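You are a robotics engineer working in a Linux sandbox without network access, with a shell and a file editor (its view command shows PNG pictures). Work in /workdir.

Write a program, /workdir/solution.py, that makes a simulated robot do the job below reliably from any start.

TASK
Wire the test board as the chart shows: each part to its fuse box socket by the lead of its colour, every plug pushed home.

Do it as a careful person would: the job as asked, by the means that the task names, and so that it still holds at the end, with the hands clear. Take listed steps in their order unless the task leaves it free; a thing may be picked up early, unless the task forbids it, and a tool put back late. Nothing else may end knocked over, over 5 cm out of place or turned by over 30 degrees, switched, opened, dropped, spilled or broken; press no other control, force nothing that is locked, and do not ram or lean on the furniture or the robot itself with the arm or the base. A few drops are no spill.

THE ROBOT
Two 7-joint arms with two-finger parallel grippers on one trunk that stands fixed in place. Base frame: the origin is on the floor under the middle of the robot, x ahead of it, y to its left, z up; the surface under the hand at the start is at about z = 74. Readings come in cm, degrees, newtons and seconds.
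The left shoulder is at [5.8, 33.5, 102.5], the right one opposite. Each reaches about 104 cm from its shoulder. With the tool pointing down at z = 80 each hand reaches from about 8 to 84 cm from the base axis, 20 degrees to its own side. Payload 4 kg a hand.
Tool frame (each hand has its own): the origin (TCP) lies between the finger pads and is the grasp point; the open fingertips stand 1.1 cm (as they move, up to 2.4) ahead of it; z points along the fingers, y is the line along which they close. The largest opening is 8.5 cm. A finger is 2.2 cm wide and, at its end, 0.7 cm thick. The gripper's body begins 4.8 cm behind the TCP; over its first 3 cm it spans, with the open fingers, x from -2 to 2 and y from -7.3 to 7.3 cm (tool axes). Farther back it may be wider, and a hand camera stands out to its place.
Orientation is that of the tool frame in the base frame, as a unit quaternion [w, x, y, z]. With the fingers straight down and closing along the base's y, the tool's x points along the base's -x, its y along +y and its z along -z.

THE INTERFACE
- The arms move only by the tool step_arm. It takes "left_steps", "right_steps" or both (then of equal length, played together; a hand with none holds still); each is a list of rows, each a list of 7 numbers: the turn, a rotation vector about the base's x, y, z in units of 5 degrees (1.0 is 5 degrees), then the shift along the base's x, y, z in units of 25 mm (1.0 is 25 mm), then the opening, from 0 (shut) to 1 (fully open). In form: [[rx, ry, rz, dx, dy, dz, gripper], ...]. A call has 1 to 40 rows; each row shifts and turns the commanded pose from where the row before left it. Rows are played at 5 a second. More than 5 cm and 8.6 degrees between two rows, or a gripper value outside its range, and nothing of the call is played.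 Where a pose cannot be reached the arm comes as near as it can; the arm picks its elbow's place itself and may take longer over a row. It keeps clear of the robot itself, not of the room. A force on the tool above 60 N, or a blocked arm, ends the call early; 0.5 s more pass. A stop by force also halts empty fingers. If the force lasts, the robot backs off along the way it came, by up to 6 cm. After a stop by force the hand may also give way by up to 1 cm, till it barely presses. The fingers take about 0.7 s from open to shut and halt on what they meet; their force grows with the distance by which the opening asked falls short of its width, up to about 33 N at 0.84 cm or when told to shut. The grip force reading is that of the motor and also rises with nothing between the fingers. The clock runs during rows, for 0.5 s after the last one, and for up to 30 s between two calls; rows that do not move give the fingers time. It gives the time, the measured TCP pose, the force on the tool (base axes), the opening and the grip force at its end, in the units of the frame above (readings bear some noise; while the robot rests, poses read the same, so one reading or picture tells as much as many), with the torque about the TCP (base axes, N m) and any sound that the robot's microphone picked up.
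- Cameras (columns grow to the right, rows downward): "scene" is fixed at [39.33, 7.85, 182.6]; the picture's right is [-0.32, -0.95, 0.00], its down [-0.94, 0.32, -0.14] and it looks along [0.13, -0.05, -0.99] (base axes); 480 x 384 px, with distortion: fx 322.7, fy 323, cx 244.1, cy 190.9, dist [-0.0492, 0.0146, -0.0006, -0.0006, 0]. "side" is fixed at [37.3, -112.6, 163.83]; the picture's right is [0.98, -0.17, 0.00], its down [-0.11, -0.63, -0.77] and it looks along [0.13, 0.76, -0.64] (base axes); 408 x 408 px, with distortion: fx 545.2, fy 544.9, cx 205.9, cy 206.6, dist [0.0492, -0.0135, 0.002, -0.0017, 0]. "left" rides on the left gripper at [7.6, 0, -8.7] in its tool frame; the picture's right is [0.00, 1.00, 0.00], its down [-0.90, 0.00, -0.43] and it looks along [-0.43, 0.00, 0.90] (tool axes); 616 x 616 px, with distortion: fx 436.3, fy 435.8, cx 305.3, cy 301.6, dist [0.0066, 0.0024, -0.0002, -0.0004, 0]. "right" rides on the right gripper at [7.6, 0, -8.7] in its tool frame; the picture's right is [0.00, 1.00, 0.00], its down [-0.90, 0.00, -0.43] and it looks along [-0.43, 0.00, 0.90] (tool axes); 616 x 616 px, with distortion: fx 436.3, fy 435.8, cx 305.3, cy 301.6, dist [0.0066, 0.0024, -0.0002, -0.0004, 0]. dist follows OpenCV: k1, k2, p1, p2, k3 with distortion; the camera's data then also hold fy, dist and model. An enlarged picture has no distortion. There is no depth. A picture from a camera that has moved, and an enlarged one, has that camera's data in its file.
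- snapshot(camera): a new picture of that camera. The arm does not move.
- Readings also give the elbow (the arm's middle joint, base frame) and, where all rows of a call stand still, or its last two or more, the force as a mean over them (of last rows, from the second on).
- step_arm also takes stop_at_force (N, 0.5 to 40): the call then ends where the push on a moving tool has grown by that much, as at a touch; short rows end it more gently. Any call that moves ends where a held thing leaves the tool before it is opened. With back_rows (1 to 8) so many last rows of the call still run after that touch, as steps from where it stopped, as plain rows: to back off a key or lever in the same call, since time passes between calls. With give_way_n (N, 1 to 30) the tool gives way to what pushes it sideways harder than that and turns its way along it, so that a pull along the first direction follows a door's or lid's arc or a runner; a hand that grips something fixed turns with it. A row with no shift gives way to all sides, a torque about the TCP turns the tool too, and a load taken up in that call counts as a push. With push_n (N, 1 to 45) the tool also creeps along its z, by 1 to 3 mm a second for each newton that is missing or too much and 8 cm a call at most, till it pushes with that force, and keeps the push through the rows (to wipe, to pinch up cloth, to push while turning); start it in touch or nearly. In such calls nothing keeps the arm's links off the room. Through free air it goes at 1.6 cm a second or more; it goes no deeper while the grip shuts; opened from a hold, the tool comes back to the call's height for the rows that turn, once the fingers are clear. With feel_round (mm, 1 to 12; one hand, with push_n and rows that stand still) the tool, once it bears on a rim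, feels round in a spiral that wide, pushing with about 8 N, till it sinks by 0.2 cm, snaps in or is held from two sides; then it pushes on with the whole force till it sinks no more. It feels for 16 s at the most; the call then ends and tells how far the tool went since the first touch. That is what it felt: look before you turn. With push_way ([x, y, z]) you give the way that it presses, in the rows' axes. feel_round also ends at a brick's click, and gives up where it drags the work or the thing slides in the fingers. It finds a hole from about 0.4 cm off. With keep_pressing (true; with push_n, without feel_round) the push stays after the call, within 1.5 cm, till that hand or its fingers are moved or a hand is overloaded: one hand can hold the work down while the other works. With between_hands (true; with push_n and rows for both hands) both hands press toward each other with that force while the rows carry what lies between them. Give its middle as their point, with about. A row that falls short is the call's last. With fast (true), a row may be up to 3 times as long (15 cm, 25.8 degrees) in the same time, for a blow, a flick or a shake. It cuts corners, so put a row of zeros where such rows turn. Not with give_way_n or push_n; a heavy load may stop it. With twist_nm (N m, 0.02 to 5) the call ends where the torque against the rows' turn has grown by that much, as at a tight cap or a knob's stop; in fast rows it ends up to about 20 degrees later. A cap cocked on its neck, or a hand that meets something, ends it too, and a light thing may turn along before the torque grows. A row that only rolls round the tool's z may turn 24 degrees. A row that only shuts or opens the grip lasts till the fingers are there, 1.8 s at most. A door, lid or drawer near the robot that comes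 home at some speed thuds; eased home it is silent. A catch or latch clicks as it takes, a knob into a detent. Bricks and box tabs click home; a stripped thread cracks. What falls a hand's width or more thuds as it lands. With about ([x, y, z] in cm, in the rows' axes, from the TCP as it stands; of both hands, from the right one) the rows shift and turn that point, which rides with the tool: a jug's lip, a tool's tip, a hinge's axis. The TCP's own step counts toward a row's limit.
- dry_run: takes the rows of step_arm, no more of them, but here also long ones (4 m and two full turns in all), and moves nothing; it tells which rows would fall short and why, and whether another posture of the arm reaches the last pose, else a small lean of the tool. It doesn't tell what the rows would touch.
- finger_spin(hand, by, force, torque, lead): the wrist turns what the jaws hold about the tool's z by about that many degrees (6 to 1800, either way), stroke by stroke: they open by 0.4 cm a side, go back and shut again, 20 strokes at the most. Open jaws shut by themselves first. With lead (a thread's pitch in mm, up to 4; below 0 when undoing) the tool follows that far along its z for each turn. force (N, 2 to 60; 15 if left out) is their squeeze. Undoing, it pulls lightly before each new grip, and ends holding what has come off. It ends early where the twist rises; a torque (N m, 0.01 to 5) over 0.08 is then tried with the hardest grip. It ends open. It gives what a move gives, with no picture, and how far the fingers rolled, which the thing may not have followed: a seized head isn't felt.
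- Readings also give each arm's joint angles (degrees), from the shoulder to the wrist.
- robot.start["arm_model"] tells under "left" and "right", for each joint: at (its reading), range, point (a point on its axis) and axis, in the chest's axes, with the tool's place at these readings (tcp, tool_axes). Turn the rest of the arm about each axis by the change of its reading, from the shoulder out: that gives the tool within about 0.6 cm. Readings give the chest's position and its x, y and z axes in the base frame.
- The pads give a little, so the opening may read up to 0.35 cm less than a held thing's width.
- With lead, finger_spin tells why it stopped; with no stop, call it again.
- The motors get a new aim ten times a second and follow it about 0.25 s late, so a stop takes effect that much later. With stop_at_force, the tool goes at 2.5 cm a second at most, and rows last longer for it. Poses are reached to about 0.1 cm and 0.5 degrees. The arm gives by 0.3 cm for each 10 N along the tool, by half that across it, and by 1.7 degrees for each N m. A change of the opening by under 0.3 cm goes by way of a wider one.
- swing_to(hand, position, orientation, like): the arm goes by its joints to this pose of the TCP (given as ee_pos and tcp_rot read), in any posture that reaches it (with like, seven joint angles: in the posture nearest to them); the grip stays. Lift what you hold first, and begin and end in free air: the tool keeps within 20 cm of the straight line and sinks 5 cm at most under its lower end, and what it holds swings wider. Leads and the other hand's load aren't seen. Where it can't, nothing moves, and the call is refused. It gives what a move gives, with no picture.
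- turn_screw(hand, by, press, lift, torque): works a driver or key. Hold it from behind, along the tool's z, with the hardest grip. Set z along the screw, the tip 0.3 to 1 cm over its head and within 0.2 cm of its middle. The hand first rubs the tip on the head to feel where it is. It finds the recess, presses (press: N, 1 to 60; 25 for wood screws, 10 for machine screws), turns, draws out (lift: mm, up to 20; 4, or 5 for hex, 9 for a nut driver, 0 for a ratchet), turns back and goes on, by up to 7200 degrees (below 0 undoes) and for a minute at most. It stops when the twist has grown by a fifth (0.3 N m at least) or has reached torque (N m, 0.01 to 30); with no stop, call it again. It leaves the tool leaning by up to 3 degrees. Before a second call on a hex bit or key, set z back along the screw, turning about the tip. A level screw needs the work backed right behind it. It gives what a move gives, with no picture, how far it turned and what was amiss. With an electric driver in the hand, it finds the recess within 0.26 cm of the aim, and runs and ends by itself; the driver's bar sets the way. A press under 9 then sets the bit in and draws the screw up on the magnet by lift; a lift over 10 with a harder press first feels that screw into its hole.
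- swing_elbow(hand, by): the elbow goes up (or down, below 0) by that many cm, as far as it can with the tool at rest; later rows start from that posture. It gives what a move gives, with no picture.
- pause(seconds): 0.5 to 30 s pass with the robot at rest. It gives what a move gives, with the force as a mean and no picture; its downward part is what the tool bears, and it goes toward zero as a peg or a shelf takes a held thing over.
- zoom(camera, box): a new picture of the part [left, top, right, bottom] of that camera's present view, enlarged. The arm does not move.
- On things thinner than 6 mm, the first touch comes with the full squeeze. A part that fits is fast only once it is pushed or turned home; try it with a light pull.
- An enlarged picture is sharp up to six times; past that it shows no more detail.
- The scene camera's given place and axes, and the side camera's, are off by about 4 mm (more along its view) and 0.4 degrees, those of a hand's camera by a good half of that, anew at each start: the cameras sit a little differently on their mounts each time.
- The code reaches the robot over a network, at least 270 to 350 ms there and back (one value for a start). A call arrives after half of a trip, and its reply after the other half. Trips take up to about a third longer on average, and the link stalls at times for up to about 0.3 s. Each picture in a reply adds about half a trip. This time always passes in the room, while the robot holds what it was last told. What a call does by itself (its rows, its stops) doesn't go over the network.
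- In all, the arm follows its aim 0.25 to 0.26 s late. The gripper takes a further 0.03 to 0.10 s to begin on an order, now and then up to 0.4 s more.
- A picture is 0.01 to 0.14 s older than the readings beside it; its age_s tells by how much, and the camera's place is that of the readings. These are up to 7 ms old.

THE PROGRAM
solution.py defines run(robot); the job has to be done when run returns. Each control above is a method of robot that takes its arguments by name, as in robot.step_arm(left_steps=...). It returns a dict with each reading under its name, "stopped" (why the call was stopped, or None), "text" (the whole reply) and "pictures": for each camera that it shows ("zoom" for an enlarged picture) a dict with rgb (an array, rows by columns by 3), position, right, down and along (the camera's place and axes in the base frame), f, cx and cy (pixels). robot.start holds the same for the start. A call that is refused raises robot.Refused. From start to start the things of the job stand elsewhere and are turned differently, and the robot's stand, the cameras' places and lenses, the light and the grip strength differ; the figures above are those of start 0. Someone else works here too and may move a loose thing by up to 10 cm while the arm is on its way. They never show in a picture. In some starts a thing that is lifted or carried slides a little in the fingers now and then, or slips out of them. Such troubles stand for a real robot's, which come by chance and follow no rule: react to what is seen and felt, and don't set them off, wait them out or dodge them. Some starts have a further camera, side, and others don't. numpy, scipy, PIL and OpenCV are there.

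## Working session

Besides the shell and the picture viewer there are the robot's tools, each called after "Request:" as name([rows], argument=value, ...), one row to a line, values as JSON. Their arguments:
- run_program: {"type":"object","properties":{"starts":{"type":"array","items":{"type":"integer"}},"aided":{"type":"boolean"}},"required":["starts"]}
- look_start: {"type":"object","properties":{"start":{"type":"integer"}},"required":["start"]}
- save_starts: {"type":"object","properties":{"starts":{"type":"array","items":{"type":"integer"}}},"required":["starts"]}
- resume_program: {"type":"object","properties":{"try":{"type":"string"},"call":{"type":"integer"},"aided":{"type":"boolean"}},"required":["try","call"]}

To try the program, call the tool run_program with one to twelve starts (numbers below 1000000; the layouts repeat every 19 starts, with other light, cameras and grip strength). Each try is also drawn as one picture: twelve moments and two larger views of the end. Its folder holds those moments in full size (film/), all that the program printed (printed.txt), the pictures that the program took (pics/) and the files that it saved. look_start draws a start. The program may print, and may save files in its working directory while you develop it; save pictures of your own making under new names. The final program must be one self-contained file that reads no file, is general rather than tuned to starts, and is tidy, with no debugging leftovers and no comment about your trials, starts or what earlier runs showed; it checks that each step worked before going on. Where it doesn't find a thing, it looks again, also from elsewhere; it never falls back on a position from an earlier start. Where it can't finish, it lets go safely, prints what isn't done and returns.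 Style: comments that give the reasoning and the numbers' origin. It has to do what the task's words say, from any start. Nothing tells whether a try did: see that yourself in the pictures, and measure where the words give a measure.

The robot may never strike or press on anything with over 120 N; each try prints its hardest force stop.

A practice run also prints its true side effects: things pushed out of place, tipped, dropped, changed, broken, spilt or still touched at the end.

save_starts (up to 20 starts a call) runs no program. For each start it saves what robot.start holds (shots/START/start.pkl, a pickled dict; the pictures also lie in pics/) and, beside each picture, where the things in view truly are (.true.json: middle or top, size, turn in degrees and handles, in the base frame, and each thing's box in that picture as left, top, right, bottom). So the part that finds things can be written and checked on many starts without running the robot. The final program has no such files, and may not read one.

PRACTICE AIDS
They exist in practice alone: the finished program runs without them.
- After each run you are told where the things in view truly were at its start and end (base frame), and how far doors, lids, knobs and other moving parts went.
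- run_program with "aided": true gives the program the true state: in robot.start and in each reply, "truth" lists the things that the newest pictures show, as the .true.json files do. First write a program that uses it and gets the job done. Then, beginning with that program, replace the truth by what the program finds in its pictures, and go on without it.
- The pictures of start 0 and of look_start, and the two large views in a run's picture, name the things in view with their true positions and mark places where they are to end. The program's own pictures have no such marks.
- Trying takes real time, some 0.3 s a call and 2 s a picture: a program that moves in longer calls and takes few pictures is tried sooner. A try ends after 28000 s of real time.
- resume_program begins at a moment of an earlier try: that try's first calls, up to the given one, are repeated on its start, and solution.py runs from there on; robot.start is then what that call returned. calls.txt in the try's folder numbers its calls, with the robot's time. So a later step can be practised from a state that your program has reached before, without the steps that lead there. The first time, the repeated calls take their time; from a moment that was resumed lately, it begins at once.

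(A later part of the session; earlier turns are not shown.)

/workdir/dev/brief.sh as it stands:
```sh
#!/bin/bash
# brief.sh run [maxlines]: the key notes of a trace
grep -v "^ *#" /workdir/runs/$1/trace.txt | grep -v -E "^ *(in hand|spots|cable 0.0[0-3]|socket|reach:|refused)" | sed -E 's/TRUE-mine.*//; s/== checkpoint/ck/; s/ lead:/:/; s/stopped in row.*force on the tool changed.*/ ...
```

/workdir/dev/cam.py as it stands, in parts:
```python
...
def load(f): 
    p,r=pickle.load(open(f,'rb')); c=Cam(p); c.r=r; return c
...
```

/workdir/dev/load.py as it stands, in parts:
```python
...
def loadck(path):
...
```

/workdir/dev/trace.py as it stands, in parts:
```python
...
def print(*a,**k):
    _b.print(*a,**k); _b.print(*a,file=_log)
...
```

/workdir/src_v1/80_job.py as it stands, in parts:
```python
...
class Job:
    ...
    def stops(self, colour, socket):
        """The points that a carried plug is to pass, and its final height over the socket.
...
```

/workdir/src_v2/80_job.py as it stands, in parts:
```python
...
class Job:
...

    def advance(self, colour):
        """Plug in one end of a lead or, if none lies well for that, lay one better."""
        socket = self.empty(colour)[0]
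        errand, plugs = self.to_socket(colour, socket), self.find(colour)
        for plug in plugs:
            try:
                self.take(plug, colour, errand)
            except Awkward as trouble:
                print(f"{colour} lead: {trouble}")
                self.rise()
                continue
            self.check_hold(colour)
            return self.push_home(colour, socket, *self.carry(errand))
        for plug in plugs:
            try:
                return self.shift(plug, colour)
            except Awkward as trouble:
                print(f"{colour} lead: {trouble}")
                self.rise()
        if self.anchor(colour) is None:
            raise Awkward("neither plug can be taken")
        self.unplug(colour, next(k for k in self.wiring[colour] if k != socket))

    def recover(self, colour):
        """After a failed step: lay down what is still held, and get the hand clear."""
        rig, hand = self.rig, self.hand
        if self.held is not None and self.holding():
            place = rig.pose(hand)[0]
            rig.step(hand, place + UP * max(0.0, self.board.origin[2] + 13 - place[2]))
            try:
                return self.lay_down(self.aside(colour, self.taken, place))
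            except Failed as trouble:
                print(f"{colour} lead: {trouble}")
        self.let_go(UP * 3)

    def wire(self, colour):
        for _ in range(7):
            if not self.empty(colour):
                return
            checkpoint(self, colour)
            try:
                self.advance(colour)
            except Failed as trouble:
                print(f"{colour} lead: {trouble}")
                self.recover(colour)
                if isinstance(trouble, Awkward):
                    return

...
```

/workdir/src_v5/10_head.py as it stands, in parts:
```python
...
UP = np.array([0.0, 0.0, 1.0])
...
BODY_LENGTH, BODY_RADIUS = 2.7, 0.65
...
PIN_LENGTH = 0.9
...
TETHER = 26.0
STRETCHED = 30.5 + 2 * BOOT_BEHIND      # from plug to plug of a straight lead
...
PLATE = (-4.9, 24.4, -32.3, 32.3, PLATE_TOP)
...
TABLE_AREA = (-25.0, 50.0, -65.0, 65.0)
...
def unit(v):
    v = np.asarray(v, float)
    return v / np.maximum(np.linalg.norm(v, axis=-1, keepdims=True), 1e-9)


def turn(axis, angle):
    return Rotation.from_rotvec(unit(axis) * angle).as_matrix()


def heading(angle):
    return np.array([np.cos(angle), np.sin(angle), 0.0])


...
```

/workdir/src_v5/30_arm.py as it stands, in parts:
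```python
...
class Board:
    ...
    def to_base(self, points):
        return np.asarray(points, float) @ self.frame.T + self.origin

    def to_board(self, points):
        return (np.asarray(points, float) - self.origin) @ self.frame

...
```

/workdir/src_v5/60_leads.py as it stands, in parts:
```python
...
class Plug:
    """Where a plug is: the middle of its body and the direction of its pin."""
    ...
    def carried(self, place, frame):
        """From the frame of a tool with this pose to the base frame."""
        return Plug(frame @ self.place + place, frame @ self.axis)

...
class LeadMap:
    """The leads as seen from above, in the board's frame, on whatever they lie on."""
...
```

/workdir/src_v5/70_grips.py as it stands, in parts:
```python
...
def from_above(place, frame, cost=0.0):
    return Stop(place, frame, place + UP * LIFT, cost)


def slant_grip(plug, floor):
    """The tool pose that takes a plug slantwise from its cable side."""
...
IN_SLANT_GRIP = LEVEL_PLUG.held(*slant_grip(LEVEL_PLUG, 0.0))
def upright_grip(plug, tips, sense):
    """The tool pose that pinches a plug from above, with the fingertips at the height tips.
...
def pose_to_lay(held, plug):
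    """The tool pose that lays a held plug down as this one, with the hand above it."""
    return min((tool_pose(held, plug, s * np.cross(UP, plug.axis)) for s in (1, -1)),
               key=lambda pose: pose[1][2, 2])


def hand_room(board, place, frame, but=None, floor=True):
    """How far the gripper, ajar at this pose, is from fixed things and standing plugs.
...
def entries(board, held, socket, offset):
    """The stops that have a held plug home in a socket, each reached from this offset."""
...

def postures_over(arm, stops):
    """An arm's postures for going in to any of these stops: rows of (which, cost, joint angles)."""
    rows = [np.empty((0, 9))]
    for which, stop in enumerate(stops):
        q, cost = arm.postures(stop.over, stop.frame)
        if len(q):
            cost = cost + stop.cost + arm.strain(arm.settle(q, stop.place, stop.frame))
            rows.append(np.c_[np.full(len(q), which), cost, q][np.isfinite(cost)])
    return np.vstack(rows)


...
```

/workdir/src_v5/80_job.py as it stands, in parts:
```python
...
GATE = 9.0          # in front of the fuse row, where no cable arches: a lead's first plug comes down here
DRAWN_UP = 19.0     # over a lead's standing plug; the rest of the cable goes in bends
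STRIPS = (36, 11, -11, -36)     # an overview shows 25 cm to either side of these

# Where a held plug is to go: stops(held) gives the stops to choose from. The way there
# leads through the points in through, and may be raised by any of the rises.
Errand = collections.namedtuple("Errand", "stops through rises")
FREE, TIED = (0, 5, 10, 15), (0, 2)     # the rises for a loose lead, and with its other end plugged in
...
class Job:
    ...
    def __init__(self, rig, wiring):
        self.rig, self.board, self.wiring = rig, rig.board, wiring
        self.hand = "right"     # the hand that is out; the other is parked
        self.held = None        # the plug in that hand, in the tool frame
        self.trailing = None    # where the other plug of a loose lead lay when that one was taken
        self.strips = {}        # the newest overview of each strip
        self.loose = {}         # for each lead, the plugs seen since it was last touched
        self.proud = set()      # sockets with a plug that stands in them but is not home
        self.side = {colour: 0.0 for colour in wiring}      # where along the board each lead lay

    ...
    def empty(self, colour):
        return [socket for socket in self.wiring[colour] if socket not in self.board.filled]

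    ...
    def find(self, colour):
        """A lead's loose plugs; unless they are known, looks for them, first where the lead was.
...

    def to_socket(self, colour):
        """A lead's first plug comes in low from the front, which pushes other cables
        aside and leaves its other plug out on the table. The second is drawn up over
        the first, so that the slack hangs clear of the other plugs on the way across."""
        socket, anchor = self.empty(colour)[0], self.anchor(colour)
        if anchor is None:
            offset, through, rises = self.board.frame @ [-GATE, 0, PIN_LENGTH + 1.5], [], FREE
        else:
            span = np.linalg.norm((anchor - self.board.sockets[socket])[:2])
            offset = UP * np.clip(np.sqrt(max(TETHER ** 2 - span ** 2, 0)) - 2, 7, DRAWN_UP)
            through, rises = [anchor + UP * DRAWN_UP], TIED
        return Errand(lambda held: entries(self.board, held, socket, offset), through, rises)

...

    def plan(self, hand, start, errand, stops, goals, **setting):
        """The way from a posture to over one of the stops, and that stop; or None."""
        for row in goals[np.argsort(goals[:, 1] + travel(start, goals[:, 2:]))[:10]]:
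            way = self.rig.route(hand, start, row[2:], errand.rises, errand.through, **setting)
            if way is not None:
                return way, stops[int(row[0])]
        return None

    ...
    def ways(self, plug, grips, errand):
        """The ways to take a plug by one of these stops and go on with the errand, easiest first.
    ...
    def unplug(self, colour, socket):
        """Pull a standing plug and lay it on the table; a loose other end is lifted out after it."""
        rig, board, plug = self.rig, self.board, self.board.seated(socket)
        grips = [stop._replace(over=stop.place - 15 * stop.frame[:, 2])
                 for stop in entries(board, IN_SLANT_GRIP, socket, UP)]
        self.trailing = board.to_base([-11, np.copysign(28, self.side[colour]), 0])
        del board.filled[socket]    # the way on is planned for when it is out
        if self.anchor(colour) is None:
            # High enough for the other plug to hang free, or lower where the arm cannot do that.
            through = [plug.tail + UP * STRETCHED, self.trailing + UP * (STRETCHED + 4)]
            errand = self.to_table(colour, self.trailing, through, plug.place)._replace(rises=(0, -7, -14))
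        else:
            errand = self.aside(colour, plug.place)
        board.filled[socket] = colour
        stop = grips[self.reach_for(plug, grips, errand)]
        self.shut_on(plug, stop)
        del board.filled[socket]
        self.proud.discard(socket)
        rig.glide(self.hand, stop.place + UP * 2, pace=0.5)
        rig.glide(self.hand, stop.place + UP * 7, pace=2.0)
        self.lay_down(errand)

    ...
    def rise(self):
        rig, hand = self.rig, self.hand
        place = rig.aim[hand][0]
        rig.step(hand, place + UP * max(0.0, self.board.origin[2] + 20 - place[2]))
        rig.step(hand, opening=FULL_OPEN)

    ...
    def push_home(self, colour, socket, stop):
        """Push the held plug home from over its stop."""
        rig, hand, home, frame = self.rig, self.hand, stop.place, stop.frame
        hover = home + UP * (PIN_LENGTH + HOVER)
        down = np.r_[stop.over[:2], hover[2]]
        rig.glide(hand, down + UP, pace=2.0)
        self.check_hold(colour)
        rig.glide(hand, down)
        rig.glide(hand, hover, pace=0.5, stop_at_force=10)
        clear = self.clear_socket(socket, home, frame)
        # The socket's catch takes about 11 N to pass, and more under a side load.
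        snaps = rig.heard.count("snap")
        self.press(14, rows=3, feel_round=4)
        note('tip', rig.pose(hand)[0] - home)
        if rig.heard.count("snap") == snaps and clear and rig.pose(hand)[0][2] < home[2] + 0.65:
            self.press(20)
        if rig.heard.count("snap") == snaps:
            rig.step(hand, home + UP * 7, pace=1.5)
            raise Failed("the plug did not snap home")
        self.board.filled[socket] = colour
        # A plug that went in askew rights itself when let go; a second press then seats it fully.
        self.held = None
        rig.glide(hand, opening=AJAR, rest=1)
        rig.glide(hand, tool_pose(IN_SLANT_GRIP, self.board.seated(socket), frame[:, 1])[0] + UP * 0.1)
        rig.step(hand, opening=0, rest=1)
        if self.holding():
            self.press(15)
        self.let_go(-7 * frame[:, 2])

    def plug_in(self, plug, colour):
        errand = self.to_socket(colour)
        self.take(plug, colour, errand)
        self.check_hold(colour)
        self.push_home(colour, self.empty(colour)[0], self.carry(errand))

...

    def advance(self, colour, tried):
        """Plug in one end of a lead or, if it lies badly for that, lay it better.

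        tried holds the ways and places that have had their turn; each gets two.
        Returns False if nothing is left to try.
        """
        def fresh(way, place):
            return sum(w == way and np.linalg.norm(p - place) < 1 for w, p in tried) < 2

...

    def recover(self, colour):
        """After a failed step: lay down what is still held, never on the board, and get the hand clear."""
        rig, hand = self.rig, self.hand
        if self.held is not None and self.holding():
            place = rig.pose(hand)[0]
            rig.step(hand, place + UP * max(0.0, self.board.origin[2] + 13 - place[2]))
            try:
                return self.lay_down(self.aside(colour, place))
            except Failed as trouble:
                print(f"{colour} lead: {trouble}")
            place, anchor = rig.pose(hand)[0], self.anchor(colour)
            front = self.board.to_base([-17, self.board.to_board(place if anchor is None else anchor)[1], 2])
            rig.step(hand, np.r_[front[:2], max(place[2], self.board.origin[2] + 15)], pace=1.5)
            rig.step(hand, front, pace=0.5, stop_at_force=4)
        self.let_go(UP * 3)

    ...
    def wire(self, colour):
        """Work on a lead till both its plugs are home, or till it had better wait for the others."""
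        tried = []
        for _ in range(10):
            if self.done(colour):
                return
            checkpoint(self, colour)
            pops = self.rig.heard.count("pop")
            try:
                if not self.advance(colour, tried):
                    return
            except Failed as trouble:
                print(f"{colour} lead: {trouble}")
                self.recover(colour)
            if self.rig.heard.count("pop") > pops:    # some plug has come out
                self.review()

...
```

View /tmp/a.png

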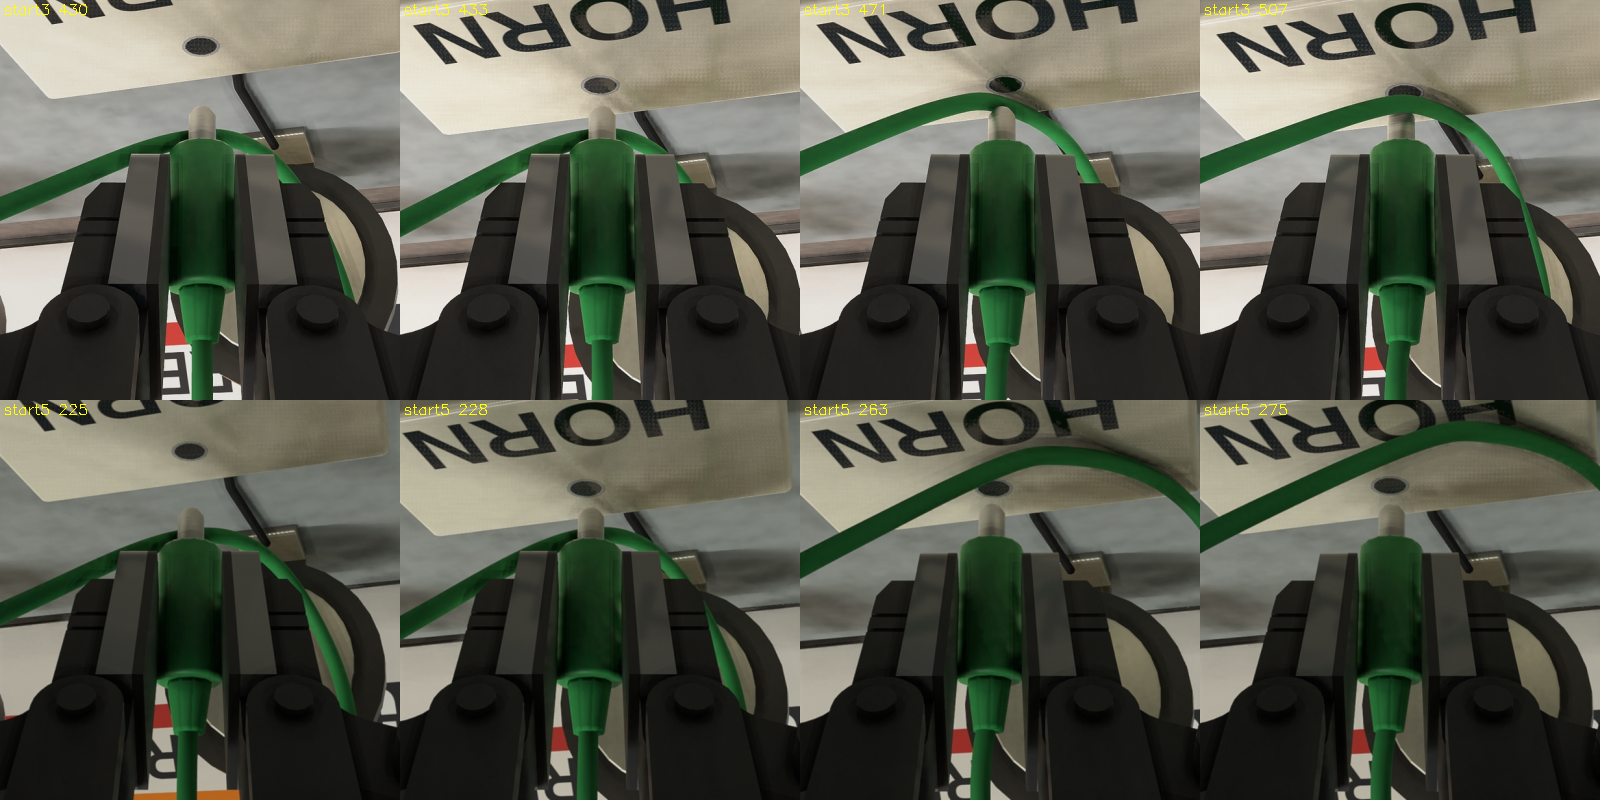

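```bash
cd /workdir && cat dev/load.py && cat > v/tw.py <<'EOF'
import re,glob,pickle,sys,numpy as np
from scipy.spatial.transform import Rotation
S=np.array([[0,4.0*k] for k in (2,1,0,-1,-2)]+[[8.6,12.5*k] for k in (2,1,0,-1,-2)])
W={'green':(0,6),'blue':(1,5),'yellow':(2,8),'orange':(3,7),'red':(4,9)}
rows=[]
for d in sorted(glob.glob('runs/01[78]_start*')):
    L=open(d+'/trace.txt').read().split('\n')
    m=re.search(r'board at \[(.*?)\], turned (\S+)','\n'.join(L)); o=np.array(m.group(1).split(),float); yaw=float(m.group(2))
    R=Rotation.from_euler('z',yaw,degrees=True).as_matrix()
    cur=None
    for i,l in enumerate(L):
        m=re.search(r'== checkpoint (\d+) (\w+)',l)
        if m: cur=dict(run=d[5:],ck=m.group(1),col=m.group(2),cab=[]); continue
        if cur is None: continue
        m=re.search(r'^ *plug \[(.*?)\] \[(.*?)\]',l)
        if m: cur['p']=np.array(m.group(1).split(),float); cur['ax']=np.array(m.group(2).split(),float)@R
        m=re.search(r'#(\d+) .* zoom',l)
        if m: z=int(m.group(1))
        m=re.search(r'^ *cable (\S+)',l)
        if m: cur['cab'].append(float(m.group(1))); cur['z']=z
        if re.search(r'^ *tip ',l):
            p=pickle.load(open(f"{d}/p{cur['z']:03d}.pkl",'rb')); h=p['cam']; w,x,y,zz=p['state'][h+'_tcp_rot']; F=R.T@Rotation.from_quat([x,y,zz,w]).as_matrix()
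            pos=(np.array(p['state'][h+'_ee_pos'])-o)@R
            a,b=W[cur['col']]
            if np.linalg.norm(pos[:2]-S[b])>np.linalg.norm(pos[:2]-S[a]): continue
            az=np.degrees(np.arctan2(F[1,2],F[0,2])); tf=np.degrees(np.arctan2(*(S[b]-S[a])[::-1]))
            t0=np.degrees(np.arctan2(*(cur['p'][:2]-S[a])[::-1]))%360; h0=np.degrees(np.arctan2(cur['ax'][1],cur['ax'][0]))%360
            tw=2*tf-(2*t0-h0)-(180+az)
            ok=not any('did not snap' in k for k in L[i:i+5])
            rows.append((cur['col'],tw,tw+720,az,t0,h0,h[0],ok,cur['cab'],cur['run'],cur['ck']))
for r in sorted(rows,key=lambda r:(r[0],r[1])):
    print('%-6s tw %4.0f/%4.0f az %4.0f t0 %3.0f h0 %3.0f %s %s %s %s %s'%(r[:7]+('ok  ' if r[7] else 'FAIL',' '.join('%.1f'%c for c in r[8]),r[9].replace('_start','/'),r[10])))
EOF
python3 v/tw.py
```

```text
import glob,pickle,json,time
for _f in sorted(glob.glob('/workdir/src/*.py')): exec(compile(open(_f).read(),_f,'exec'))
np.set_printoptions(precision=2, suppress=True, linewidth=160)
def shot(i): return pickle.load(open(f'/workdir/shots/{i}/start.pkl','rb'))
def pic(path):
    d=json.load(open(path[:-4]+'.json')); d['rgb']=cv2.imread(path)[...,::-1].copy(); return d
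class Fake:
    class Refused(Exception): pass
    def __init__(s,start): s.start=start; s.st=dict(start); s.arms={h:Arm(start,h) for h in HANDS}; s.n=0
    def swing_to(s,hand,position,orientation,like):
        s.n+=1; s.st.update({hand+'_ee_pos':position,hand+'_tcp_rot':orientation,hand+'_joint angles':like,'stopped':None}); print('   swing',hand,np.array(position),np.round(like)); return dict(s.st)
def loadp(path,fix=None,gains=None,hide=True):
    d=pickle.load(open(path,'rb')); cam=d['cam']
    v=View(d['pic'],(fix or {}).get(cam,np.zeros(9)),(gains or {}).get(cam,np.ones(3))); v.cam=cam; v.truth=d.get('truth'); v.state=st=d['state']
    if cam in HANDS:
        w,x,y,z=st[cam+'_tcp_rot']; v.read=np.array(st[cam+'_ee_pos']),Rotation.from_quat([x,y,z,w]).as_matrix(); place,frame=v.tool
        if hide:
            f,r=gripper_solids(min(st[cam+'_grip_width'],FULL_OPEN)); v.hide([s@frame.T+place for s in f+r[:5]])
    return v
def note(*a): print('   ',*a)

def calib(run,b):
    fs=sorted(glob.glob(f'/workdir/runs/{run}/p*.pkl')); vs=[loadp(f) for f in fs[1:9]]; b=Board(*b); fix={}
    shifts={h:np.mean([v.tool[0]-v.read[0] for v in vs if v.cam==h],0) for h in HANDS}
    for reach in (1.5,.4):
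        vs=[loadp(f,fix) for f in fs[1:9]]
        b,fix,miss=adjust(b,[(v.cam,v.picture,find_sockets(v,b,reach)) for v in vs],shifts)
    gains={h:grey_gains([v for v in vs if v.cam==h],b) for h in HANDS}
    print(run,b.origin,'yaw %.2f miss %.2f'%(np.degrees(b.yaw),miss))
    return b,fix,gains,fs
COL={'red':(255,0,0),'orange':(255,140,0),'yellow':(255,255,0),'green':(0,200,0),'blue':(40,90,255)}
def show_map(m):
    img=np.zeros(m.points.shape[:2]+(3,),np.uint8)
    for c,k in m.masks.items(): img[k]=COL[c]
    return img[::-1,::-1]

def loadck(path):
    def build(o):
        if isinstance(o,tuple) and len(o)==2 and isinstance(o[0],str) and o[0][:1]=='@':
            c=globals()[o[0][1:]]; x=c.__new__(c); x.__dict__=build(o[1]); return x
        if isinstance(o,dict): return {k:build(v) for k,v in o.items()}
        if isinstance(o,list): return [build(v) for v in o]
        return o
    j,start,what=pickle.load(open(path,'rb')); job=build(j); job.board=job.rig.board; job.rig.robot=Fake(start); job.rig.robot.st.update(job.rig.state)
    return job,what
def checkpoint(*a): pass
blue   tw -264/ 456 az   60 t0 211 h0 261 r ok   0.0 017/11 179
blue   tw -228/ 492 az   45 t0 143 h0 147 r ok   0.0 018/16 292
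blue   tw -227/ 493 az   60 t0 125 h0 127 r ok   0.0 018/17 221
blue   tw -217/ 503 az   45 t0 131 h0 136 r ok   0.0 018/12 447
blue   tw -200/ 520 az   45 t0 114 h0 118 r ok   0.0 018/8 565
blue   tw -200/ 520 az   45 t0 113 h0 116 r ok   0.0 017/10 436
blue   tw -198/ 522 az   45 t0 112 h0 116 l ok   0.0 017/13 371
blue   tw -188/ 532 az   30 t0 117 h0 120 r ok   0.0 018/18 403
blue   tw -184/ 536 az   45 t0  96 h0  96 r FAIL 0.0 018/2 136
blue   tw -183/ 537 az   30 t0 144 h0 178 l ok   0.0 018/2 175
blue   tw -113/ 607 az  -45 t0 116 h0 119 l ok   0.0 018/3 595
blue   tw -101/ 619 az  -60 t0 121 h0 125 l ok   0.0 018/6 398
blue   tw  -98/ 622 az  -60 t0 116 h0 120 l ok   0.0 018/9 379
blue   tw  -96/ 624 az  -60 t0 116 h0 120 l ok   0.0 018/15 523
blue   tw  -95/ 625 az  -60 t0 113 h0 116 l ok   0.0 018/5 412
blue   tw  -82/ 638 az  -60 t0  99 h0 101 l ok   0.0 018/14 423
blue   tw  -62/ 658 az  -60 t0 110 h0 142 l ok   0.0 017/5 389
green  tw -446/ 274 az   60 t0 217 h0 172 r ok   0.0 018/6 238
green  tw -411/ 309 az   60 t0 220 h0 215 l ok   0.0 017/11 90
green  tw -385/ 335 az   -0 t0 217 h0 173 r ok   0.2 0.0 018/3 520
green  tw -375/ 345 az  -15 t0 228 h0 191 l ok   0.4 0.1 018/5 241
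green  tw -367/ 353 az  -15 t0 217 h0 178 l FAIL 0.6 0.1 0.2 0.6 018/3 447
green  tw -358/ 362 az  -15 t0 244 h0 239 l ok   0.0 017/10 193
green  tw -358/ 362 az  -15 t0 242 h0 236 l FAIL 0.0 018/8 401
green  tw -358/ 362 az   -0 t0 196 h0 158 r ok   0.7 0.8 0.7 0.5 018/8 464
green  tw -348/ 372 az  -15 t0 230 h0 222 l ok   0.0 017/13 306
green  tw -347/ 373 az  -15 t0 228 h0 220 l FAIL 0.0 018/3 408
green  tw -347/ 373 az  -15 t0 229 h0 221 l FAIL 0.0 018/5 203
green  tw -346/ 374 az  -15 t0 228 h0 220 l ok   0.0 018/14 354
green  tw -346/ 374 az  -15 t0 228 h0 220 l ok   0.0 018/15 457
green  tw -344/ 376 az  -15 t0 228 h0 222 l FAIL 0.0 018/12 241
green  tw -336/ 384 az  -15 t0 220 h0 214 l FAIL 0.0 018/6 199
green  tw -334/ 386 az  -15 t0 246 h0 268 l ok   0.0 018/2 68
green  tw -332/ 388 az  -15 t0 216 h0 210 l ok   0.0 018/17 89
green  tw -330/ 390 az  -15 t0 252 h0 283 l ok   0.0 017/5 183
green  tw -328/ 392 az  -15 t0 208 h0 199 l ok   0.0 018/9 200
green  tw -276/ 444 az   -0 t0 140 h0 130 r ok   0.0 018/12 309
green  tw -272/ 448 az  -15 t0 153 h0 143 r ok   0.0 018/18 179
green  tw -262/ 458 az  -15 t0 146 h0 139 r ok   0.0 018/16 95
orange tw -516/ 204 az   60 t0 208 h0  91 r ok   0.1 017/5 613
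orange tw -357/ 363 az   60 t0 148 h0 130 r ok   0.0 018/16 433
orange tw -315/ 405 az   60 t0 132 h0 139 r ok   0.7 0.1 018/2 269
orange tw -310/ 410 az   60 t0 121 h0 122 r ok   0.0 017/13 66
orange tw -302/ 418 az   60 t0 176 h0 241 l ok   0.0 017/11 254
orange tw -283/ 437 az  -30 t0 192 h0 200 l ok   0.0 018/6 112
orange tw -271/ 449 az  -15 t0 141 h0 126 r ok   0.0 017/10 93
orange tw -262/ 458 az  -15 t0 151 h0 156 r ok   0.0 018/9 88
orange tw -259/ 461 az  -15 t0 148 h0 152 r ok   0.0 018/3 88
orange tw -255/ 465 az  -15 t0 148 h0 155 r ok   0.0 018/8 88
orange tw -254/ 466 az   -0 t0 132 h0 139 r ok   0.1 0.1 0.1 0.1 018/17 320
orange tw -244/ 476 az  -15 t0 139 h0 149 r ok   0.0 018/18 86
orange tw -236/ 484 az  -15 t0 132 h0 142 r ok   0.0 018/12 94
orange tw -230/ 490 az  -15 t0 121 h0 128 r ok   0.0 018/14 65
orange tw -223/ 497 az  -45 t0 152 h0 166 l ok   0.0 018/5 115
orange tw -207/ 513 az  -30 t0 109 h0 112 r ok   0.0 018/15 197
red    tw -632/  88 az   60 t0 239 h0 213 r ok   0.0 018/9 452
red    tw -628/  92 az   61 t0 246 h0 231 r ok   0.0 018/18 470
red    tw -627/  93 az   60 t0 242 h0 223 r ok   0.0 018/14 257
red    tw -626/  94 az   60 t0 248 h0 236 r ok   0.0 018/15 333
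red    tw -621/  99 az   60 t0 229 h0 203 r ok   0.0 017/10 503
red    tw -604/ 116 az   61 t0 232 h0 227 r ok   0.0 018/17 514
red    tw -592/ 128 az   60 t0 232 h0 237 r ok   0.0 018/6 470
red    tw -590/ 130 az   60 t0 231 h0 238 r ok   0.0 017/5 463
red    tw -590/ 130 az   60 t0 231 h0 237 r ok   0.0 018/5 483
red    tw -577/ 143 az   30 t0 252 h0 262 r ok   0.0 018/8 332
red    tw -538/ 182 az  -45 t0 252 h0 228 r ok   0.0 018/2 666
red    tw -529/ 191 az  -45 t0 252 h0 236 l ok   0.0 018/3 311
red    tw -503/ 217 az  -45 t0 237 h0 232 l ok   0.0 017/11 476
red    tw -468/ 252 az  -30 t0 152 h0 113 r ok   0.0 018/16 899
red    tw -460/ 260 az  -60 t0 250 h0 286 l ok   0.0 017/13 205
red    tw -426/ 294 az  -45 t0 152 h0 140 r ok   0.0 018/12 538
red    tw -355/ 365 az  -45 t0 133 h0 172 l ok   0.0 017/5 798
yellow tw -495/ 225 az   15 t0 147 h0 105 r ok   0.0 018/2 601
yellow tw -460/ 260 az  -15 t0 199 h0 214 l ok   0.0 018/9 315
yellow tw -449/ 271 az  -15 t0 190 h0 207 l ok   0.0 017/11 404
yellow tw -420/ 300 az  -15 t0 113 h0  83 l ok   0.0 017/13 137
yellow tw -419/ 301 az  -15 t0 152 h0 160 r ok   0.3 0.0 018/8 219
yellow tw -415/ 305 az  -15 t0 144 h0 149 r FAIL 0.1 0.2 0.2 0.6 018/2 529
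yellow tw -411/ 309 az  -15 t0 152 h0 168 r ok   0.0 018/5 340
yellow tw -409/ 311 az  -15 t0 140 h0 146 r FAIL 0.1 0.2 0.2 0.2 017/10 285
yellow tw -408/ 312 az  -15 t0 139 h0 147 r ok   0.1 0.2 0.2 0.2 018/18 299
yellow tw -404/ 316 az  -15 t0 149 h0 170 l ok   0.2 0.2 0.2 0.2 017/5 276
yellow tw -403/ 317 az  -15 t0 152 h0 177 r FAIL 0.2 0.5 0.5 0.5 018/2 458
yellow tw -398/ 322 az   15 t0 107 h0 122 r ok   0.7 0.5 0.6 0.5 018/15 65
yellow tw -395/ 325 az    0 t0 116 h0 128 r ok   0.0 018/6 332
yellow tw -390/ 330 az  -15 t0 124 h0 133 r ok   0.0 018/16 530
yellow tw -385/ 335 az  -15 t0 120 h0 130 r ok   0.5 0.4 0.7 0.1 018/14 155
yellow tw -382/ 338 az  -15 t0 115 h0 124 r ok   0.0 018/17 447
yellow tw -378/ 342 az  -15 t0 106 h0 110 r ok   0.0 018/12 379
yellow tw -376/ 344 az  -15 t0 112 h0 125 l ok   0.7 0.3 0.6 0.1 018/3 179
yellow tw -366/ 354 az  -15 t0 139 h0 187 l ok   0.2 0.0 017/10 359
```

```bash
cd /workdir && dev/brief.sh 018_start16 40 | cut -c1-520 | tail -22; echo; dev/brief.sh 018_start2 40 | cut -c1-420 | sed -n 2,8p
```

```text
ck 292 blue | right 1.49 | plug [-21.8 20.24 0.65] [-0.84 0.54 0. ] h 0.65 a 1.06  | tip [-0.1 -0.01 -0.04] | 
ck 326 orange | left 2.69 | plug [-21.38 -6.05 0.65] [-0.09 -1. 0. ] h 0.65 a 1.06  | orange: a cable lies too close to the plug | right 3.98 | plug [-21.36 -5.99 0.65] [-0.09 -1. 0. ] h 0.65 a 0.98  | 
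ck 361 orange | left 2.5 | plug [-10.92 -7.64 0.65] [ 0.27 -0.96 -0. ] h 0.65 a 1.05  | tip [-0.02 -0.01 0.17] | 
ck 396 orange | right 1.57 | plug [-15.95 12.74 0.65] [-0.38 0.93 0. ] h 0.65 a 1.08  | orange: a cable lies too close to the plug | right 1.82 | plug [-15.92 12.62 0.65] [-0.37 0.93 -0. ] h 0.65 a 0.92  | 
ck 433 orange | right 1.28 | plug [-21.01 8.97 0.65] [-0.64 0.77 0. ] h 0.65 a 1.08  | tip [-0.09 -0.09 -0.05] | 
ck 468 yellow | left 5.87 | plug [-15.01 2.88 0.65] [-0.2 -0.98 0. ] h 0.65 a 1.06  | tip [-0.16 -0. -0.05] | 
ck 504 yellow | yellow: NOARM | left 1.5 | plug [-7.5 27.16 0.65] [-0.32 0.95 0. ] h 0.65 a 1.00  | 
ck 530 yellow | right 1.16 | plug [-14.99 22.62 0.65] [-0.69 0.73 -0. ] h 0.65 a 1.07  | tip [-0.05 0.03 -0.09] | 
ck 564 red | right 6.09 | plug [-19.84 1.41 0.65] [0.08 1. 0. ] h 0.65 a 1.05  | red: there is no clear way for the plug | 
ck 587 red | right 3.04 | plug [-16.52 -18.6 0.65] [-0.24 -0.97 0. ] h 0.65 a 1.01  | tip [ 0.08 -0.09 -0.01] | 
ck 627 red | red: NOROOM | right 1.12 | plug [-8.44 15.35 0.65] [-0.3 0.95 0. ] h 0.65 a 0.88  | 
ck 655 red | red: NOARM | right 0.94 | plug [-18.76 8.36 0.67] [-0.96 0.26 0.02] h 0.67 a 0.96  | 
ck 677 red | red: NOARM | right 1.14 | plug [-19.47 2.67 0.65] [-0.99 -0.12 -0. ] h 0.65 a 0.92  | 
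ck 699 red | right 0.94 | plug [-18.83 8.02 0.65] [-0.98 0.21 -0. ] h 0.65 a 0.95  | 
ck 719 red | right 1.13 | plug [-19.43 2.64 0.65] [-0.99 -0.1 -0. ] h 0.65 a 0.92  | 
ck 739 red | right 5.34 | SHOW 766 | 
ck 782 red | red: NOROOM | red: the fingers have no room at the plug | right 4.22 | plug [-12.04 -24.44 0.65] [-0.77 -0.63 0. ] h 0.65 a 0.92  | 
ck 811 red | right 4.72 | plug [-10.76 -13.96 0.65] [0.37 0.93 0. ] h 0.65 a 1.06  | REFUSED swing_to it found no way there; nothing moved | tip [-0.01 -0.14 -0.07] | 
ck 848 end | SHOW 852 | 
ck 877 red | red: NOARM | right 2.18 | plug [ -8.73 -29.15 0.65] [-1. -0.09 -0. ] h 0.65 a 0.94  | 
ck 899 red | right 0.95 | plug [-19.33 2.28 0.65] [-0.39 0.92 0. ] h 0.65 a 1.06  | tip [-0.11 0.02 0.03] | 
ck 938 end | SHOW 942 | all five leads are wired | 

ck 36 green | right 1.85 | right 1.88 | right 1.95 | right 2.09 | right 2.59 | plug [ -9.76 -10.09 0.65] [-0.16 0.99 0. ] h 0.65 a 1.01  | REFUSED swing_to it found no way there; nothing moved | REFUSED swing_to it found no way there; nothing moved | tip [ 0.02 -0.13 0.02] | 
ck 68 green | left 2.5 | plug [-10.64 -15.69 0.65] [-0.04 -1. 0. ] h 0.65 a 1.01  | REFUSED swing_to it found no way there; nothing moved | REFUSED swing_to it found no way there; nothing moved | REFUSED swing_to it found no way there; nothing moved | tip [-0.09 0.03 -0.1 ] | 
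ck 104 blue | left 4.22 | plug [-15.03 3.37 0.65] [-0.02 -1. 0. ] h 0.65 a 1.06  | tip [-0.09 0.02 -0.13] | 
ck 136 blue | right 1.46 | plug [-2.83 32.25 1.19] [-0.11 0.99 -0.12] h 0.79 a 1.00  | tip [ 0.04 -0.2 0.65] | blue: the plug did not snap home | 
ck 175 blue | left 1.03 | plug [-21.41 19.83 0.65] [-1. 0.03 -0. ] h 0.65 a 1.07  | tip [-0.04 -0.07 -0.06] | 
ck 207 orange | left 4.0 | plug [-12.35 14.31 0.65] [ 0.16 -0.99 -0. ] h 0.65 a 1.08  | tip [-0.05 0.08 -0.1 ] | 
ck 240 orange | orange: NOROOM | left 1.95 | plug [-9.63 22.16 0.65] [-0.46 0.89 -0. ] h 0.65 a 0.94  | 
```

```bash
cd /workdir && grep -E "spots|checkpoint (6|7)" runs/018_start16/trace.txt | sed -n '/checkpoint 627/,/checkpoint 739/p' | cut -c1-200; cat > v/t12.py <<'EOF'
exec(open('/workdir/dev/load.py').read())
job,_=loadck('/workdir/runs/018_start16/ck655.pkl'); b=job.board
print(b.origin,np.degrees(b.yaw),b.filled)
er=job.to_socket('red')
for s in er.stops(IN_SLANT_GRIP): print('  entry az %.0f cost %.1f'%(np.degrees(np.arctan2(s.frame[1,2],s.frame[0,2])-b.yaw),s.cost), [len(postures_over(a,[s])) for a in job.rig.arms.values()])
for x,y in ((-18.76,8.36),(-19.4,2.67),(-15,-25),(-20,-20)):
    out=[]
    for h in range(110,260,15):
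        p=Plug(b.to_base([x,y,.65]),heading(np.radians(h)+b.yaw))
        w=list(itertools.islice(job.ways(p,[from_above(*slant_grip(p,0.0))],er),1))
        out.append('%d:%s'%(h,'%s%.1f'%(w[0][1][0],w[0][0]) if w else '-'))
    print(x,y,*out)
EOF
python3 v/t12.py
```

```text
    == checkpoint 627 red
    spots [(0.8, array([-18.05,  12.08])), (0.8, array([-19.41,  10.77])), (0.8, array([-18.76,   7.76]))]
    == checkpoint 655 red
    spots [(0.8, array([-19.42,   2.34])), (0.8, array([-21.62,   3.52])), (0.8, array([-20.09,   0.96]))]
    == checkpoint 677 red
    spots [(0.8, array([-18.05,  12.08])), (0.8, array([-19.41,  10.77])), (0.8, array([-18.76,   7.76]))]
    == checkpoint 699 red
    spots [(0.8, array([-19.42,   2.34])), (0.8, array([-21.62,   3.52])), (0.8, array([-20.09,   0.96]))]
    == checkpoint 719 red
    spots [(0.8, array([-18.05,  12.08])), (0.8, array([-19.41,  10.77])), (0.8, array([-18.76,   7.76]))]
    == checkpoint 739 red
[51.93 -9.98 74.01] 0.04324176023839534 {0: 'green', 6: 'green', 1: 'blue', 5: 'blue', 3: 'orange', 7: 'orange', 2: 'yellow', 8: 'yellow', 4: 'red'}
  entry az -60 cost 0.0 [37, 42]
  entry az -45 cost 0.0 [33, 38]
  entry az -30 cost 0.0 [37, 45]
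  entry az -15 cost 0.0 [0, 49]
  entry az -0 cost 0.0 [0, 49]
  entry az 15 cost 0.0 [0, 48]
  entry az 30 cost 0.0 [0, 44]
  entry az 45 cost 0.0 [0, 38]
  entry az 60 cost 0.0 [0, 40]
-18.76 8.36 110:r1.2 125:r0.8 140:r0.8 155:- 170:- 185:- 200:l5.3 215:l5.4 230:l5.5 245:l5.8
-19.4 2.67 110:r1.2 125:r0.8 140:r0.8 155:- 170:- 185:- 200:- 215:l5.4 230:l5.5 245:l5.9
-15 -25 110:r1.1 125:r1.1 140:r1.1 155:r1.6 170:r2.6 185:r3.1 200:r2.7 215:r1.9 230:r1.4 245:r1.2
-20 -20 110:r0.9 125:r1.0 140:r0.9 155:r0.9 170:r1.1 185:r1.5 200:r2.0 215:r1.6 230:r1.3 245:r1.4
```

```bash
cd /workdir && python3 - <<'EOF'
import re
p='src/70_grips.py'; s=open(p).read()
s=s.replace('''def postures_over(arm, stops):''','''def twist(anchor, plug, socket, pointing):
    """How far a cable ends up twisted when its lying plug is stood in a socket, the fingers so pointing.

    Swinging a lead round its standing plug, the anchor, twists it by twice that
    angle, less the turn of the carried plug. Two whole turns undo themselves.
    """
    def bearing(v):
        return np.arctan2(v[1], v[0])

    swing = bearing(socket - anchor) - bearing(plug.place - anchor)
    turned = (bearing(pointing) - bearing(plug.axis)) % (2 * np.pi) - np.pi
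    return abs((2 * swing - turned + 2 * np.pi) % (4 * np.pi) - 2 * np.pi)


def postures_over(arm, stops):''')
open(p,'w').write(s)

p='src/80_job.py'; s=open(p).read()
s=s.replace('''STRIPS = (36, 11, -11, -36)     # an overview shows 25 cm to either side of these
''','''STRIPS = (36, 11, -11, -36)     # an overview shows 25 cm to either side of these
CURL = np.radians(285)      # twisted by nearly a whole turn, a cable throws a loop round the pin
SKEW = 0.3          # by so much the cable may turn a plug that is let go
''')
s=s.replace('''        self.trailing = None ''','''        self.tried = []         # the ways and places that have had their turn with the present lead
        self.trailing = None ''')
old=s[s.index('    def to_socket(self, colour):'):s.index('    def plan(self, hand')]
new='''    def curling(self, colour, plug, pointing):
        """What it costs that plugging in this lying plug twists its cable; 2 at the limit CURL."""
        anchor, socket = self.anchor(colour), self.board.sockets[self.empty(colour)[0]]
        return 0.0 if anchor is None else max(0.0, 2 + 2.5 * (twist(anchor, plug, socket, pointing) - CURL))

    def to_socket(self, colour, plug):
        """To its socket, for a plug that lies like this.

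        A lead's first plug comes in low from the front, which pushes other cables
        aside and leaves its other plug out on the table. The second is drawn up over
        the first, so that the slack hangs clear of the other plugs on the way across.
        """
        def stops(held):
            return [stop._replace(cost=stop.cost + self.curling(colour, plug, stop.frame[:, 2]))
                    for stop in entries(self.board, held, socket, offset)]

        socket, anchor = self.empty(colour)[0], self.anchor(colour)
        if anchor is None:
            offset = self.board.frame @ [-GATE, 0, PIN_LENGTH + 1.5]
            return Errand(stops, [], FREE)
        span = np.linalg.norm((anchor - self.board.sockets[socket])[:2])
        offset = UP * np.clip(np.sqrt(max(TETHER ** 2 - span ** 2, 0)) - 2, 7, DRAWN_UP)
        return Errand(stops, [anchor + UP * DRAWN_UP], TIED)

    def to_table(self, colour, pivot, through):
        """To a free place on the table from which the lead can be plugged in.

        The stiff cable would turn the plug unless it runs straight back to the
        pivot: the lead's standing plug, or its loose one, which is drawn along.
        """
        board, tied = self.board, self.anchor(colour) is not None
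        leads = LeadMap(self.strips.values(), board)
        lying = [other for other in self.wiring if other != colour and self.empty(other)]
        fuse, spots = board.sockets[self.wiring[colour][0]], []
        radii = (22, 24.5, 27) if tied else STRETCHED + np.arange(1, 18, 4)
        for angle, radius in itertools.product(np.radians(np.arange(0, 360, 4)), radii):
            laid = Plug(np.r_[pivot[:2], board.origin[2] + BODY_RADIUS] + radius * heading(angle), heading(angle))
            ends = [laid] if tied else [laid, Plug(laid.place - STRETCHED * laid.axis, -laid.axis)]
            plug = min(ends, key=lambda plug: np.linalg.norm(plug.place - fuse))     # the next to be taken
            x, y, _ = board.to_board([laid.place, plug.place]).T
            if x.min() < TABLE_AREA[0] + 3 or x.max() > PLATE[0] - 3 or np.abs(y).max() > 48:
                continue
            free = min(leads.room(lying, board.to_board([p.place + s * p.axis for s in (-1, 0, 1)])).min()
                       for p in (laid, plug))
            # The hand needs room, and an arm an easy posture, even if the plug comes to lie askew.
            skewed = [from_above(*slant_grip(Plug(plug.place, turn(UP, off) @ plug.axis), 0.0))
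                      for off in (-SKEW, SKEW)]
            room = min(hand_room(board, grip.place, grip.frame) for grip in skewed)
            strain = np.mean([min(postures_over(arm, [grip])[:, 1].min(initial=8) for arm in self.rig.arms.values())
                              for grip in skewed])
            novelty = min((np.linalg.norm(laid.place - place) for _, place in self.tried), default=np.inf)
            cost = (4 * max(0.0, 2.6 - free) + max(0.0, 4 - free) + 6 * max(0.0, 1.2 - room)
                    + 0.6 * max(0.0, 8 - novelty) + strain)
            spots.append((cost + self.curling(colour, plug, board.frame[:, 0]), cost, laid, plug))
        good = []
        for _, cost, laid, plug in sorted(spots, key=lambda spot: spot[0])[:24]:
            if len(good) < 8:
                ways = self.ways(plug, [from_above(*slant_grip(plug, 0.0))], self.to_socket(colour, plug))
                good += [(cost + way[0], laid) for way in itertools.islice(ways, 1)]
        note('spots', [(round(float(c), 1), board.to_board(p.place)[:2]) for c, p in good[:3]])
        return Errand(lambda held: [from_above(*pose_to_lay(held, laid), cost) for cost, laid in good],
                      through, TIED if tied else FREE)

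    def aside(self, colour, place):
        """To the table, for a plug that is at this place."""
        anchor, over_board = self.anchor(colour), self.board.to_board(place)[0] > PLATE[0]
        if anchor is not None:
            return self.to_table(colour, anchor, [anchor + UP * DRAWN_UP] if over_board else [])
        behind = (self.trailing - place) * [1, 1, 0]
        return self.to_table(colour, place + unit(behind) * min(np.linalg.norm(behind), STRETCHED), [])

'''
s=s.replace(old,new)
s=s.replace("self.to_table(colour, self.trailing, through, plug.place)._replace","self.to_table(colour, self.trailing, through)._replace")
s=s.replace("errand = self.to_socket(colour)\n","errand = self.to_socket(colour, plug)\n")
old=s[s.index('    def advance(self'):s.index('    def recover(self')]
new='''    def advance(self, colour):
        """Plug in one end of a lead or, if it lies badly for that, lay it better.

        Returns False if nothing is left to try.
        """
        def fresh(way, place):
            """A way gets two turns at one place; only one if the plug lies awkwardly for it."""
            return sum(w == way and np.linalg.norm(p - place) < 1 for w, p in self.tried) < 2

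        def untried(way):
            return all(w != way for w, _ in self.tried)

        for socket in self.proud & set(self.wiring[colour]):
            self.unplug(colour, socket)
            return True
        plugs = self.find(colour)
        options = list(itertools.product((self.plug_in, self.shift), plugs))
        if len(plugs) > 1:
            options.append(options.pop(1))      # with the far end first, the stiff cable flings the near one about
        elif plugs and untried(self.shift) and self.curling(colour, plugs[0], self.board.frame[:, 0]) > 2:
            options.reverse()
        for way, plug in options:
            if fresh(way, plug.place):
                self.tried.append((way, plug.place))
                self.trailing = next((other.place for other in plugs if other is not plug),
                                     plug.place - STRETCHED * plug.axis)
                try:
                    way(plug, colour)
                    return True
                except Awkward as trouble:
                    print(f"{colour} lead: {trouble}")
                    self.tried.append((way, plug.place))
                    self.rise()
        # A loose end that cannot be seen or taken comes out with the end that is plugged in.
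        for socket in set(self.wiring[colour]) & set(self.board.filled):
            if untried(self.unplug):
                self.tried.append((self.unplug, self.board.sockets[socket]))
                self.unplug(colour, socket)
                return True
        return False

'''
s=s.replace(old,new)
s=s.replace("        tried = []\n        for _ in range(10):","        self.tried = []\n        for _ in range(10):")
s=s.replace("self.advance(colour, tried)","self.advance(colour)")
s=s.replace('''        self.board.filled[socket] = colour
        # A plug that went''','''        self.board.filled[socket] = colour
        self.tried = [(way, place) for way, place in self.tried if way == self.unplug]
        # A plug that went''')
open(p,'w').write(s)
EOF
grep -n "tried" src/80_job.py; cat > v/t13.py <<'EOF'
exec(open('/workdir/dev/load.py').read())
import sys
def note(*a): pass
W={}
for run,ck,col,xy,h in [('16',655,'red',(-18.76,8.36),165),('3',408,'green',(-17.8,-12.08),220),('5',203,'green',(-17.8,-12.08),220),('6',199,'green',(-20.5,-9.3),214),('2',458,'yellow',(-20,11),177),('15',65,'yellow',(-7,24),122),('3',179,'yellow',(-9,22),125),('2',269,'orange',(-16,14),139),('17',320,'orange',(-16,14),139),('8',565,'blue',(-9,25),118),('12',538,'red',(-20,3),140)]:
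    job,_=loadck(f'/workdir/runs/018_start{run}/ck{ck:03d}.pkl'); b=job.board
    plug=Plug(b.to_base([*xy,.65]),heading(np.radians(h)+b.yaw)); job.tried=[(None,plug.place)]
    t=time.time(); er=job.aside(col,plug.place); t1=time.time()-t
    grips=[from_above(*upright_grip(plug,74.4,s)) for s in (1,-1)]
    res='none'
    for cost,hand,which,q in job.ways(plug,grips,er):
        held=plug.held(*grips[which][:2]); stops=er.stops(held)
        way,stop=job.plan(hand,q,er,stops,postures_over(job.rig.arms[hand],stops),later=True)
        laid=held.carried(stop.place,stop.frame); on=job.to_socket(col,laid); g=from_above(*slant_grip(laid,0.))
        c2,h2,_,q2=next(job.ways(laid,[g],on)); st=on.stops(IN_SLANT_GRIP); _,s2=job.plan(h2,q2,on,st,postures_over(job.rig.arms[h2],st),later=True)
        res='%s %.1f -> %s then %s %.1f az %.0f twist %.0f'%(hand,cost,b.to_board(laid.place)[:2],h2,c2,np.degrees(np.arctan2(s2.frame[1,2],s2.frame[0,2])-b.yaw),np.degrees(twist(job.anchor(col),laid,b.sockets[job.empty(col)[0]],s2.frame[:,2])))
        break
    print(run,col,'curl %.1f'%job.curling(col,plug,b.frame[:,0]),'%.1fs'%t1,res)
EOF
python3 v/t13.py
```

```text
28:        self.tried = []         # the ways and places that have had their turn with the present lead
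166:            novelty = min((np.linalg.norm(laid.place - place) for _, place in self.tried), default=np.inf)
450:        self.tried = [(way, place) for way, place in self.tried if way == self.unplug]
475:            return sum(w == way and np.linalg.norm(p - place) < 1 for w, p in self.tried) < 2
477:        def untried(way):
478:            return all(w != way for w, _ in self.tried)
487:        elif plugs and untried(self.shift) and self.curling(colour, plugs[0], self.board.frame[:, 0]) > 2:
491:                self.tried.append((way, plug.place))
499:                    self.tried.append((way, plug.place))
503:            if untried(self.unplug):
504:                self.tried.append((self.unplug, self.board.sockets[socket]))
530:        self.tried = []
16 red curl 2.7 4.8s right 2.8 -> [-10.13 -33.03] then right 1.1 az 15 twist 151
3 green curl 5.2 4.7s left 4.1 -> [-8.32 33.69] then left 1.1 az -60 twist 173
5 green curl 5.2 5.1s right 6.8 -> [-21.64  19.48] then left 2.5 az -45 twist 232
6 green curl 4.9 5.1s left 6.6 -> [-11.82  32.28] then left 1.5 az -60 twist 181
2 yellow curl 2.8 5.0s right 3.1 -> [-21.94  -1.56] then right 1.5 az 30 twist 215
15 yellow curl 4.3 5.3s left 4.0 -> [-20.11  -8.93] then left 1.7 az -15 twist 240
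3 yellow curl 3.9 5.2s left 3.8 -> [-22.     0.02] then left 2.9 az 0 twist 249
2 orange curl 0.7 4.2s left 5.3 -> [-21.64   7.48] then right 5.0 az 0 twist 282
17 orange curl 0.7 3.1s left 9.6 -> [-21.82  11.9 ] then right 5.1 az -0 twist 274
8 blue curl 0.0 5.8s left 2.9 -> [-22.     3.98] then left 1.9 az 15 twist 240
12 red curl 0.5 4.3s right 3.7 -> [ -8.38 -33.67] then right 1.2 az 45 twist 117
```

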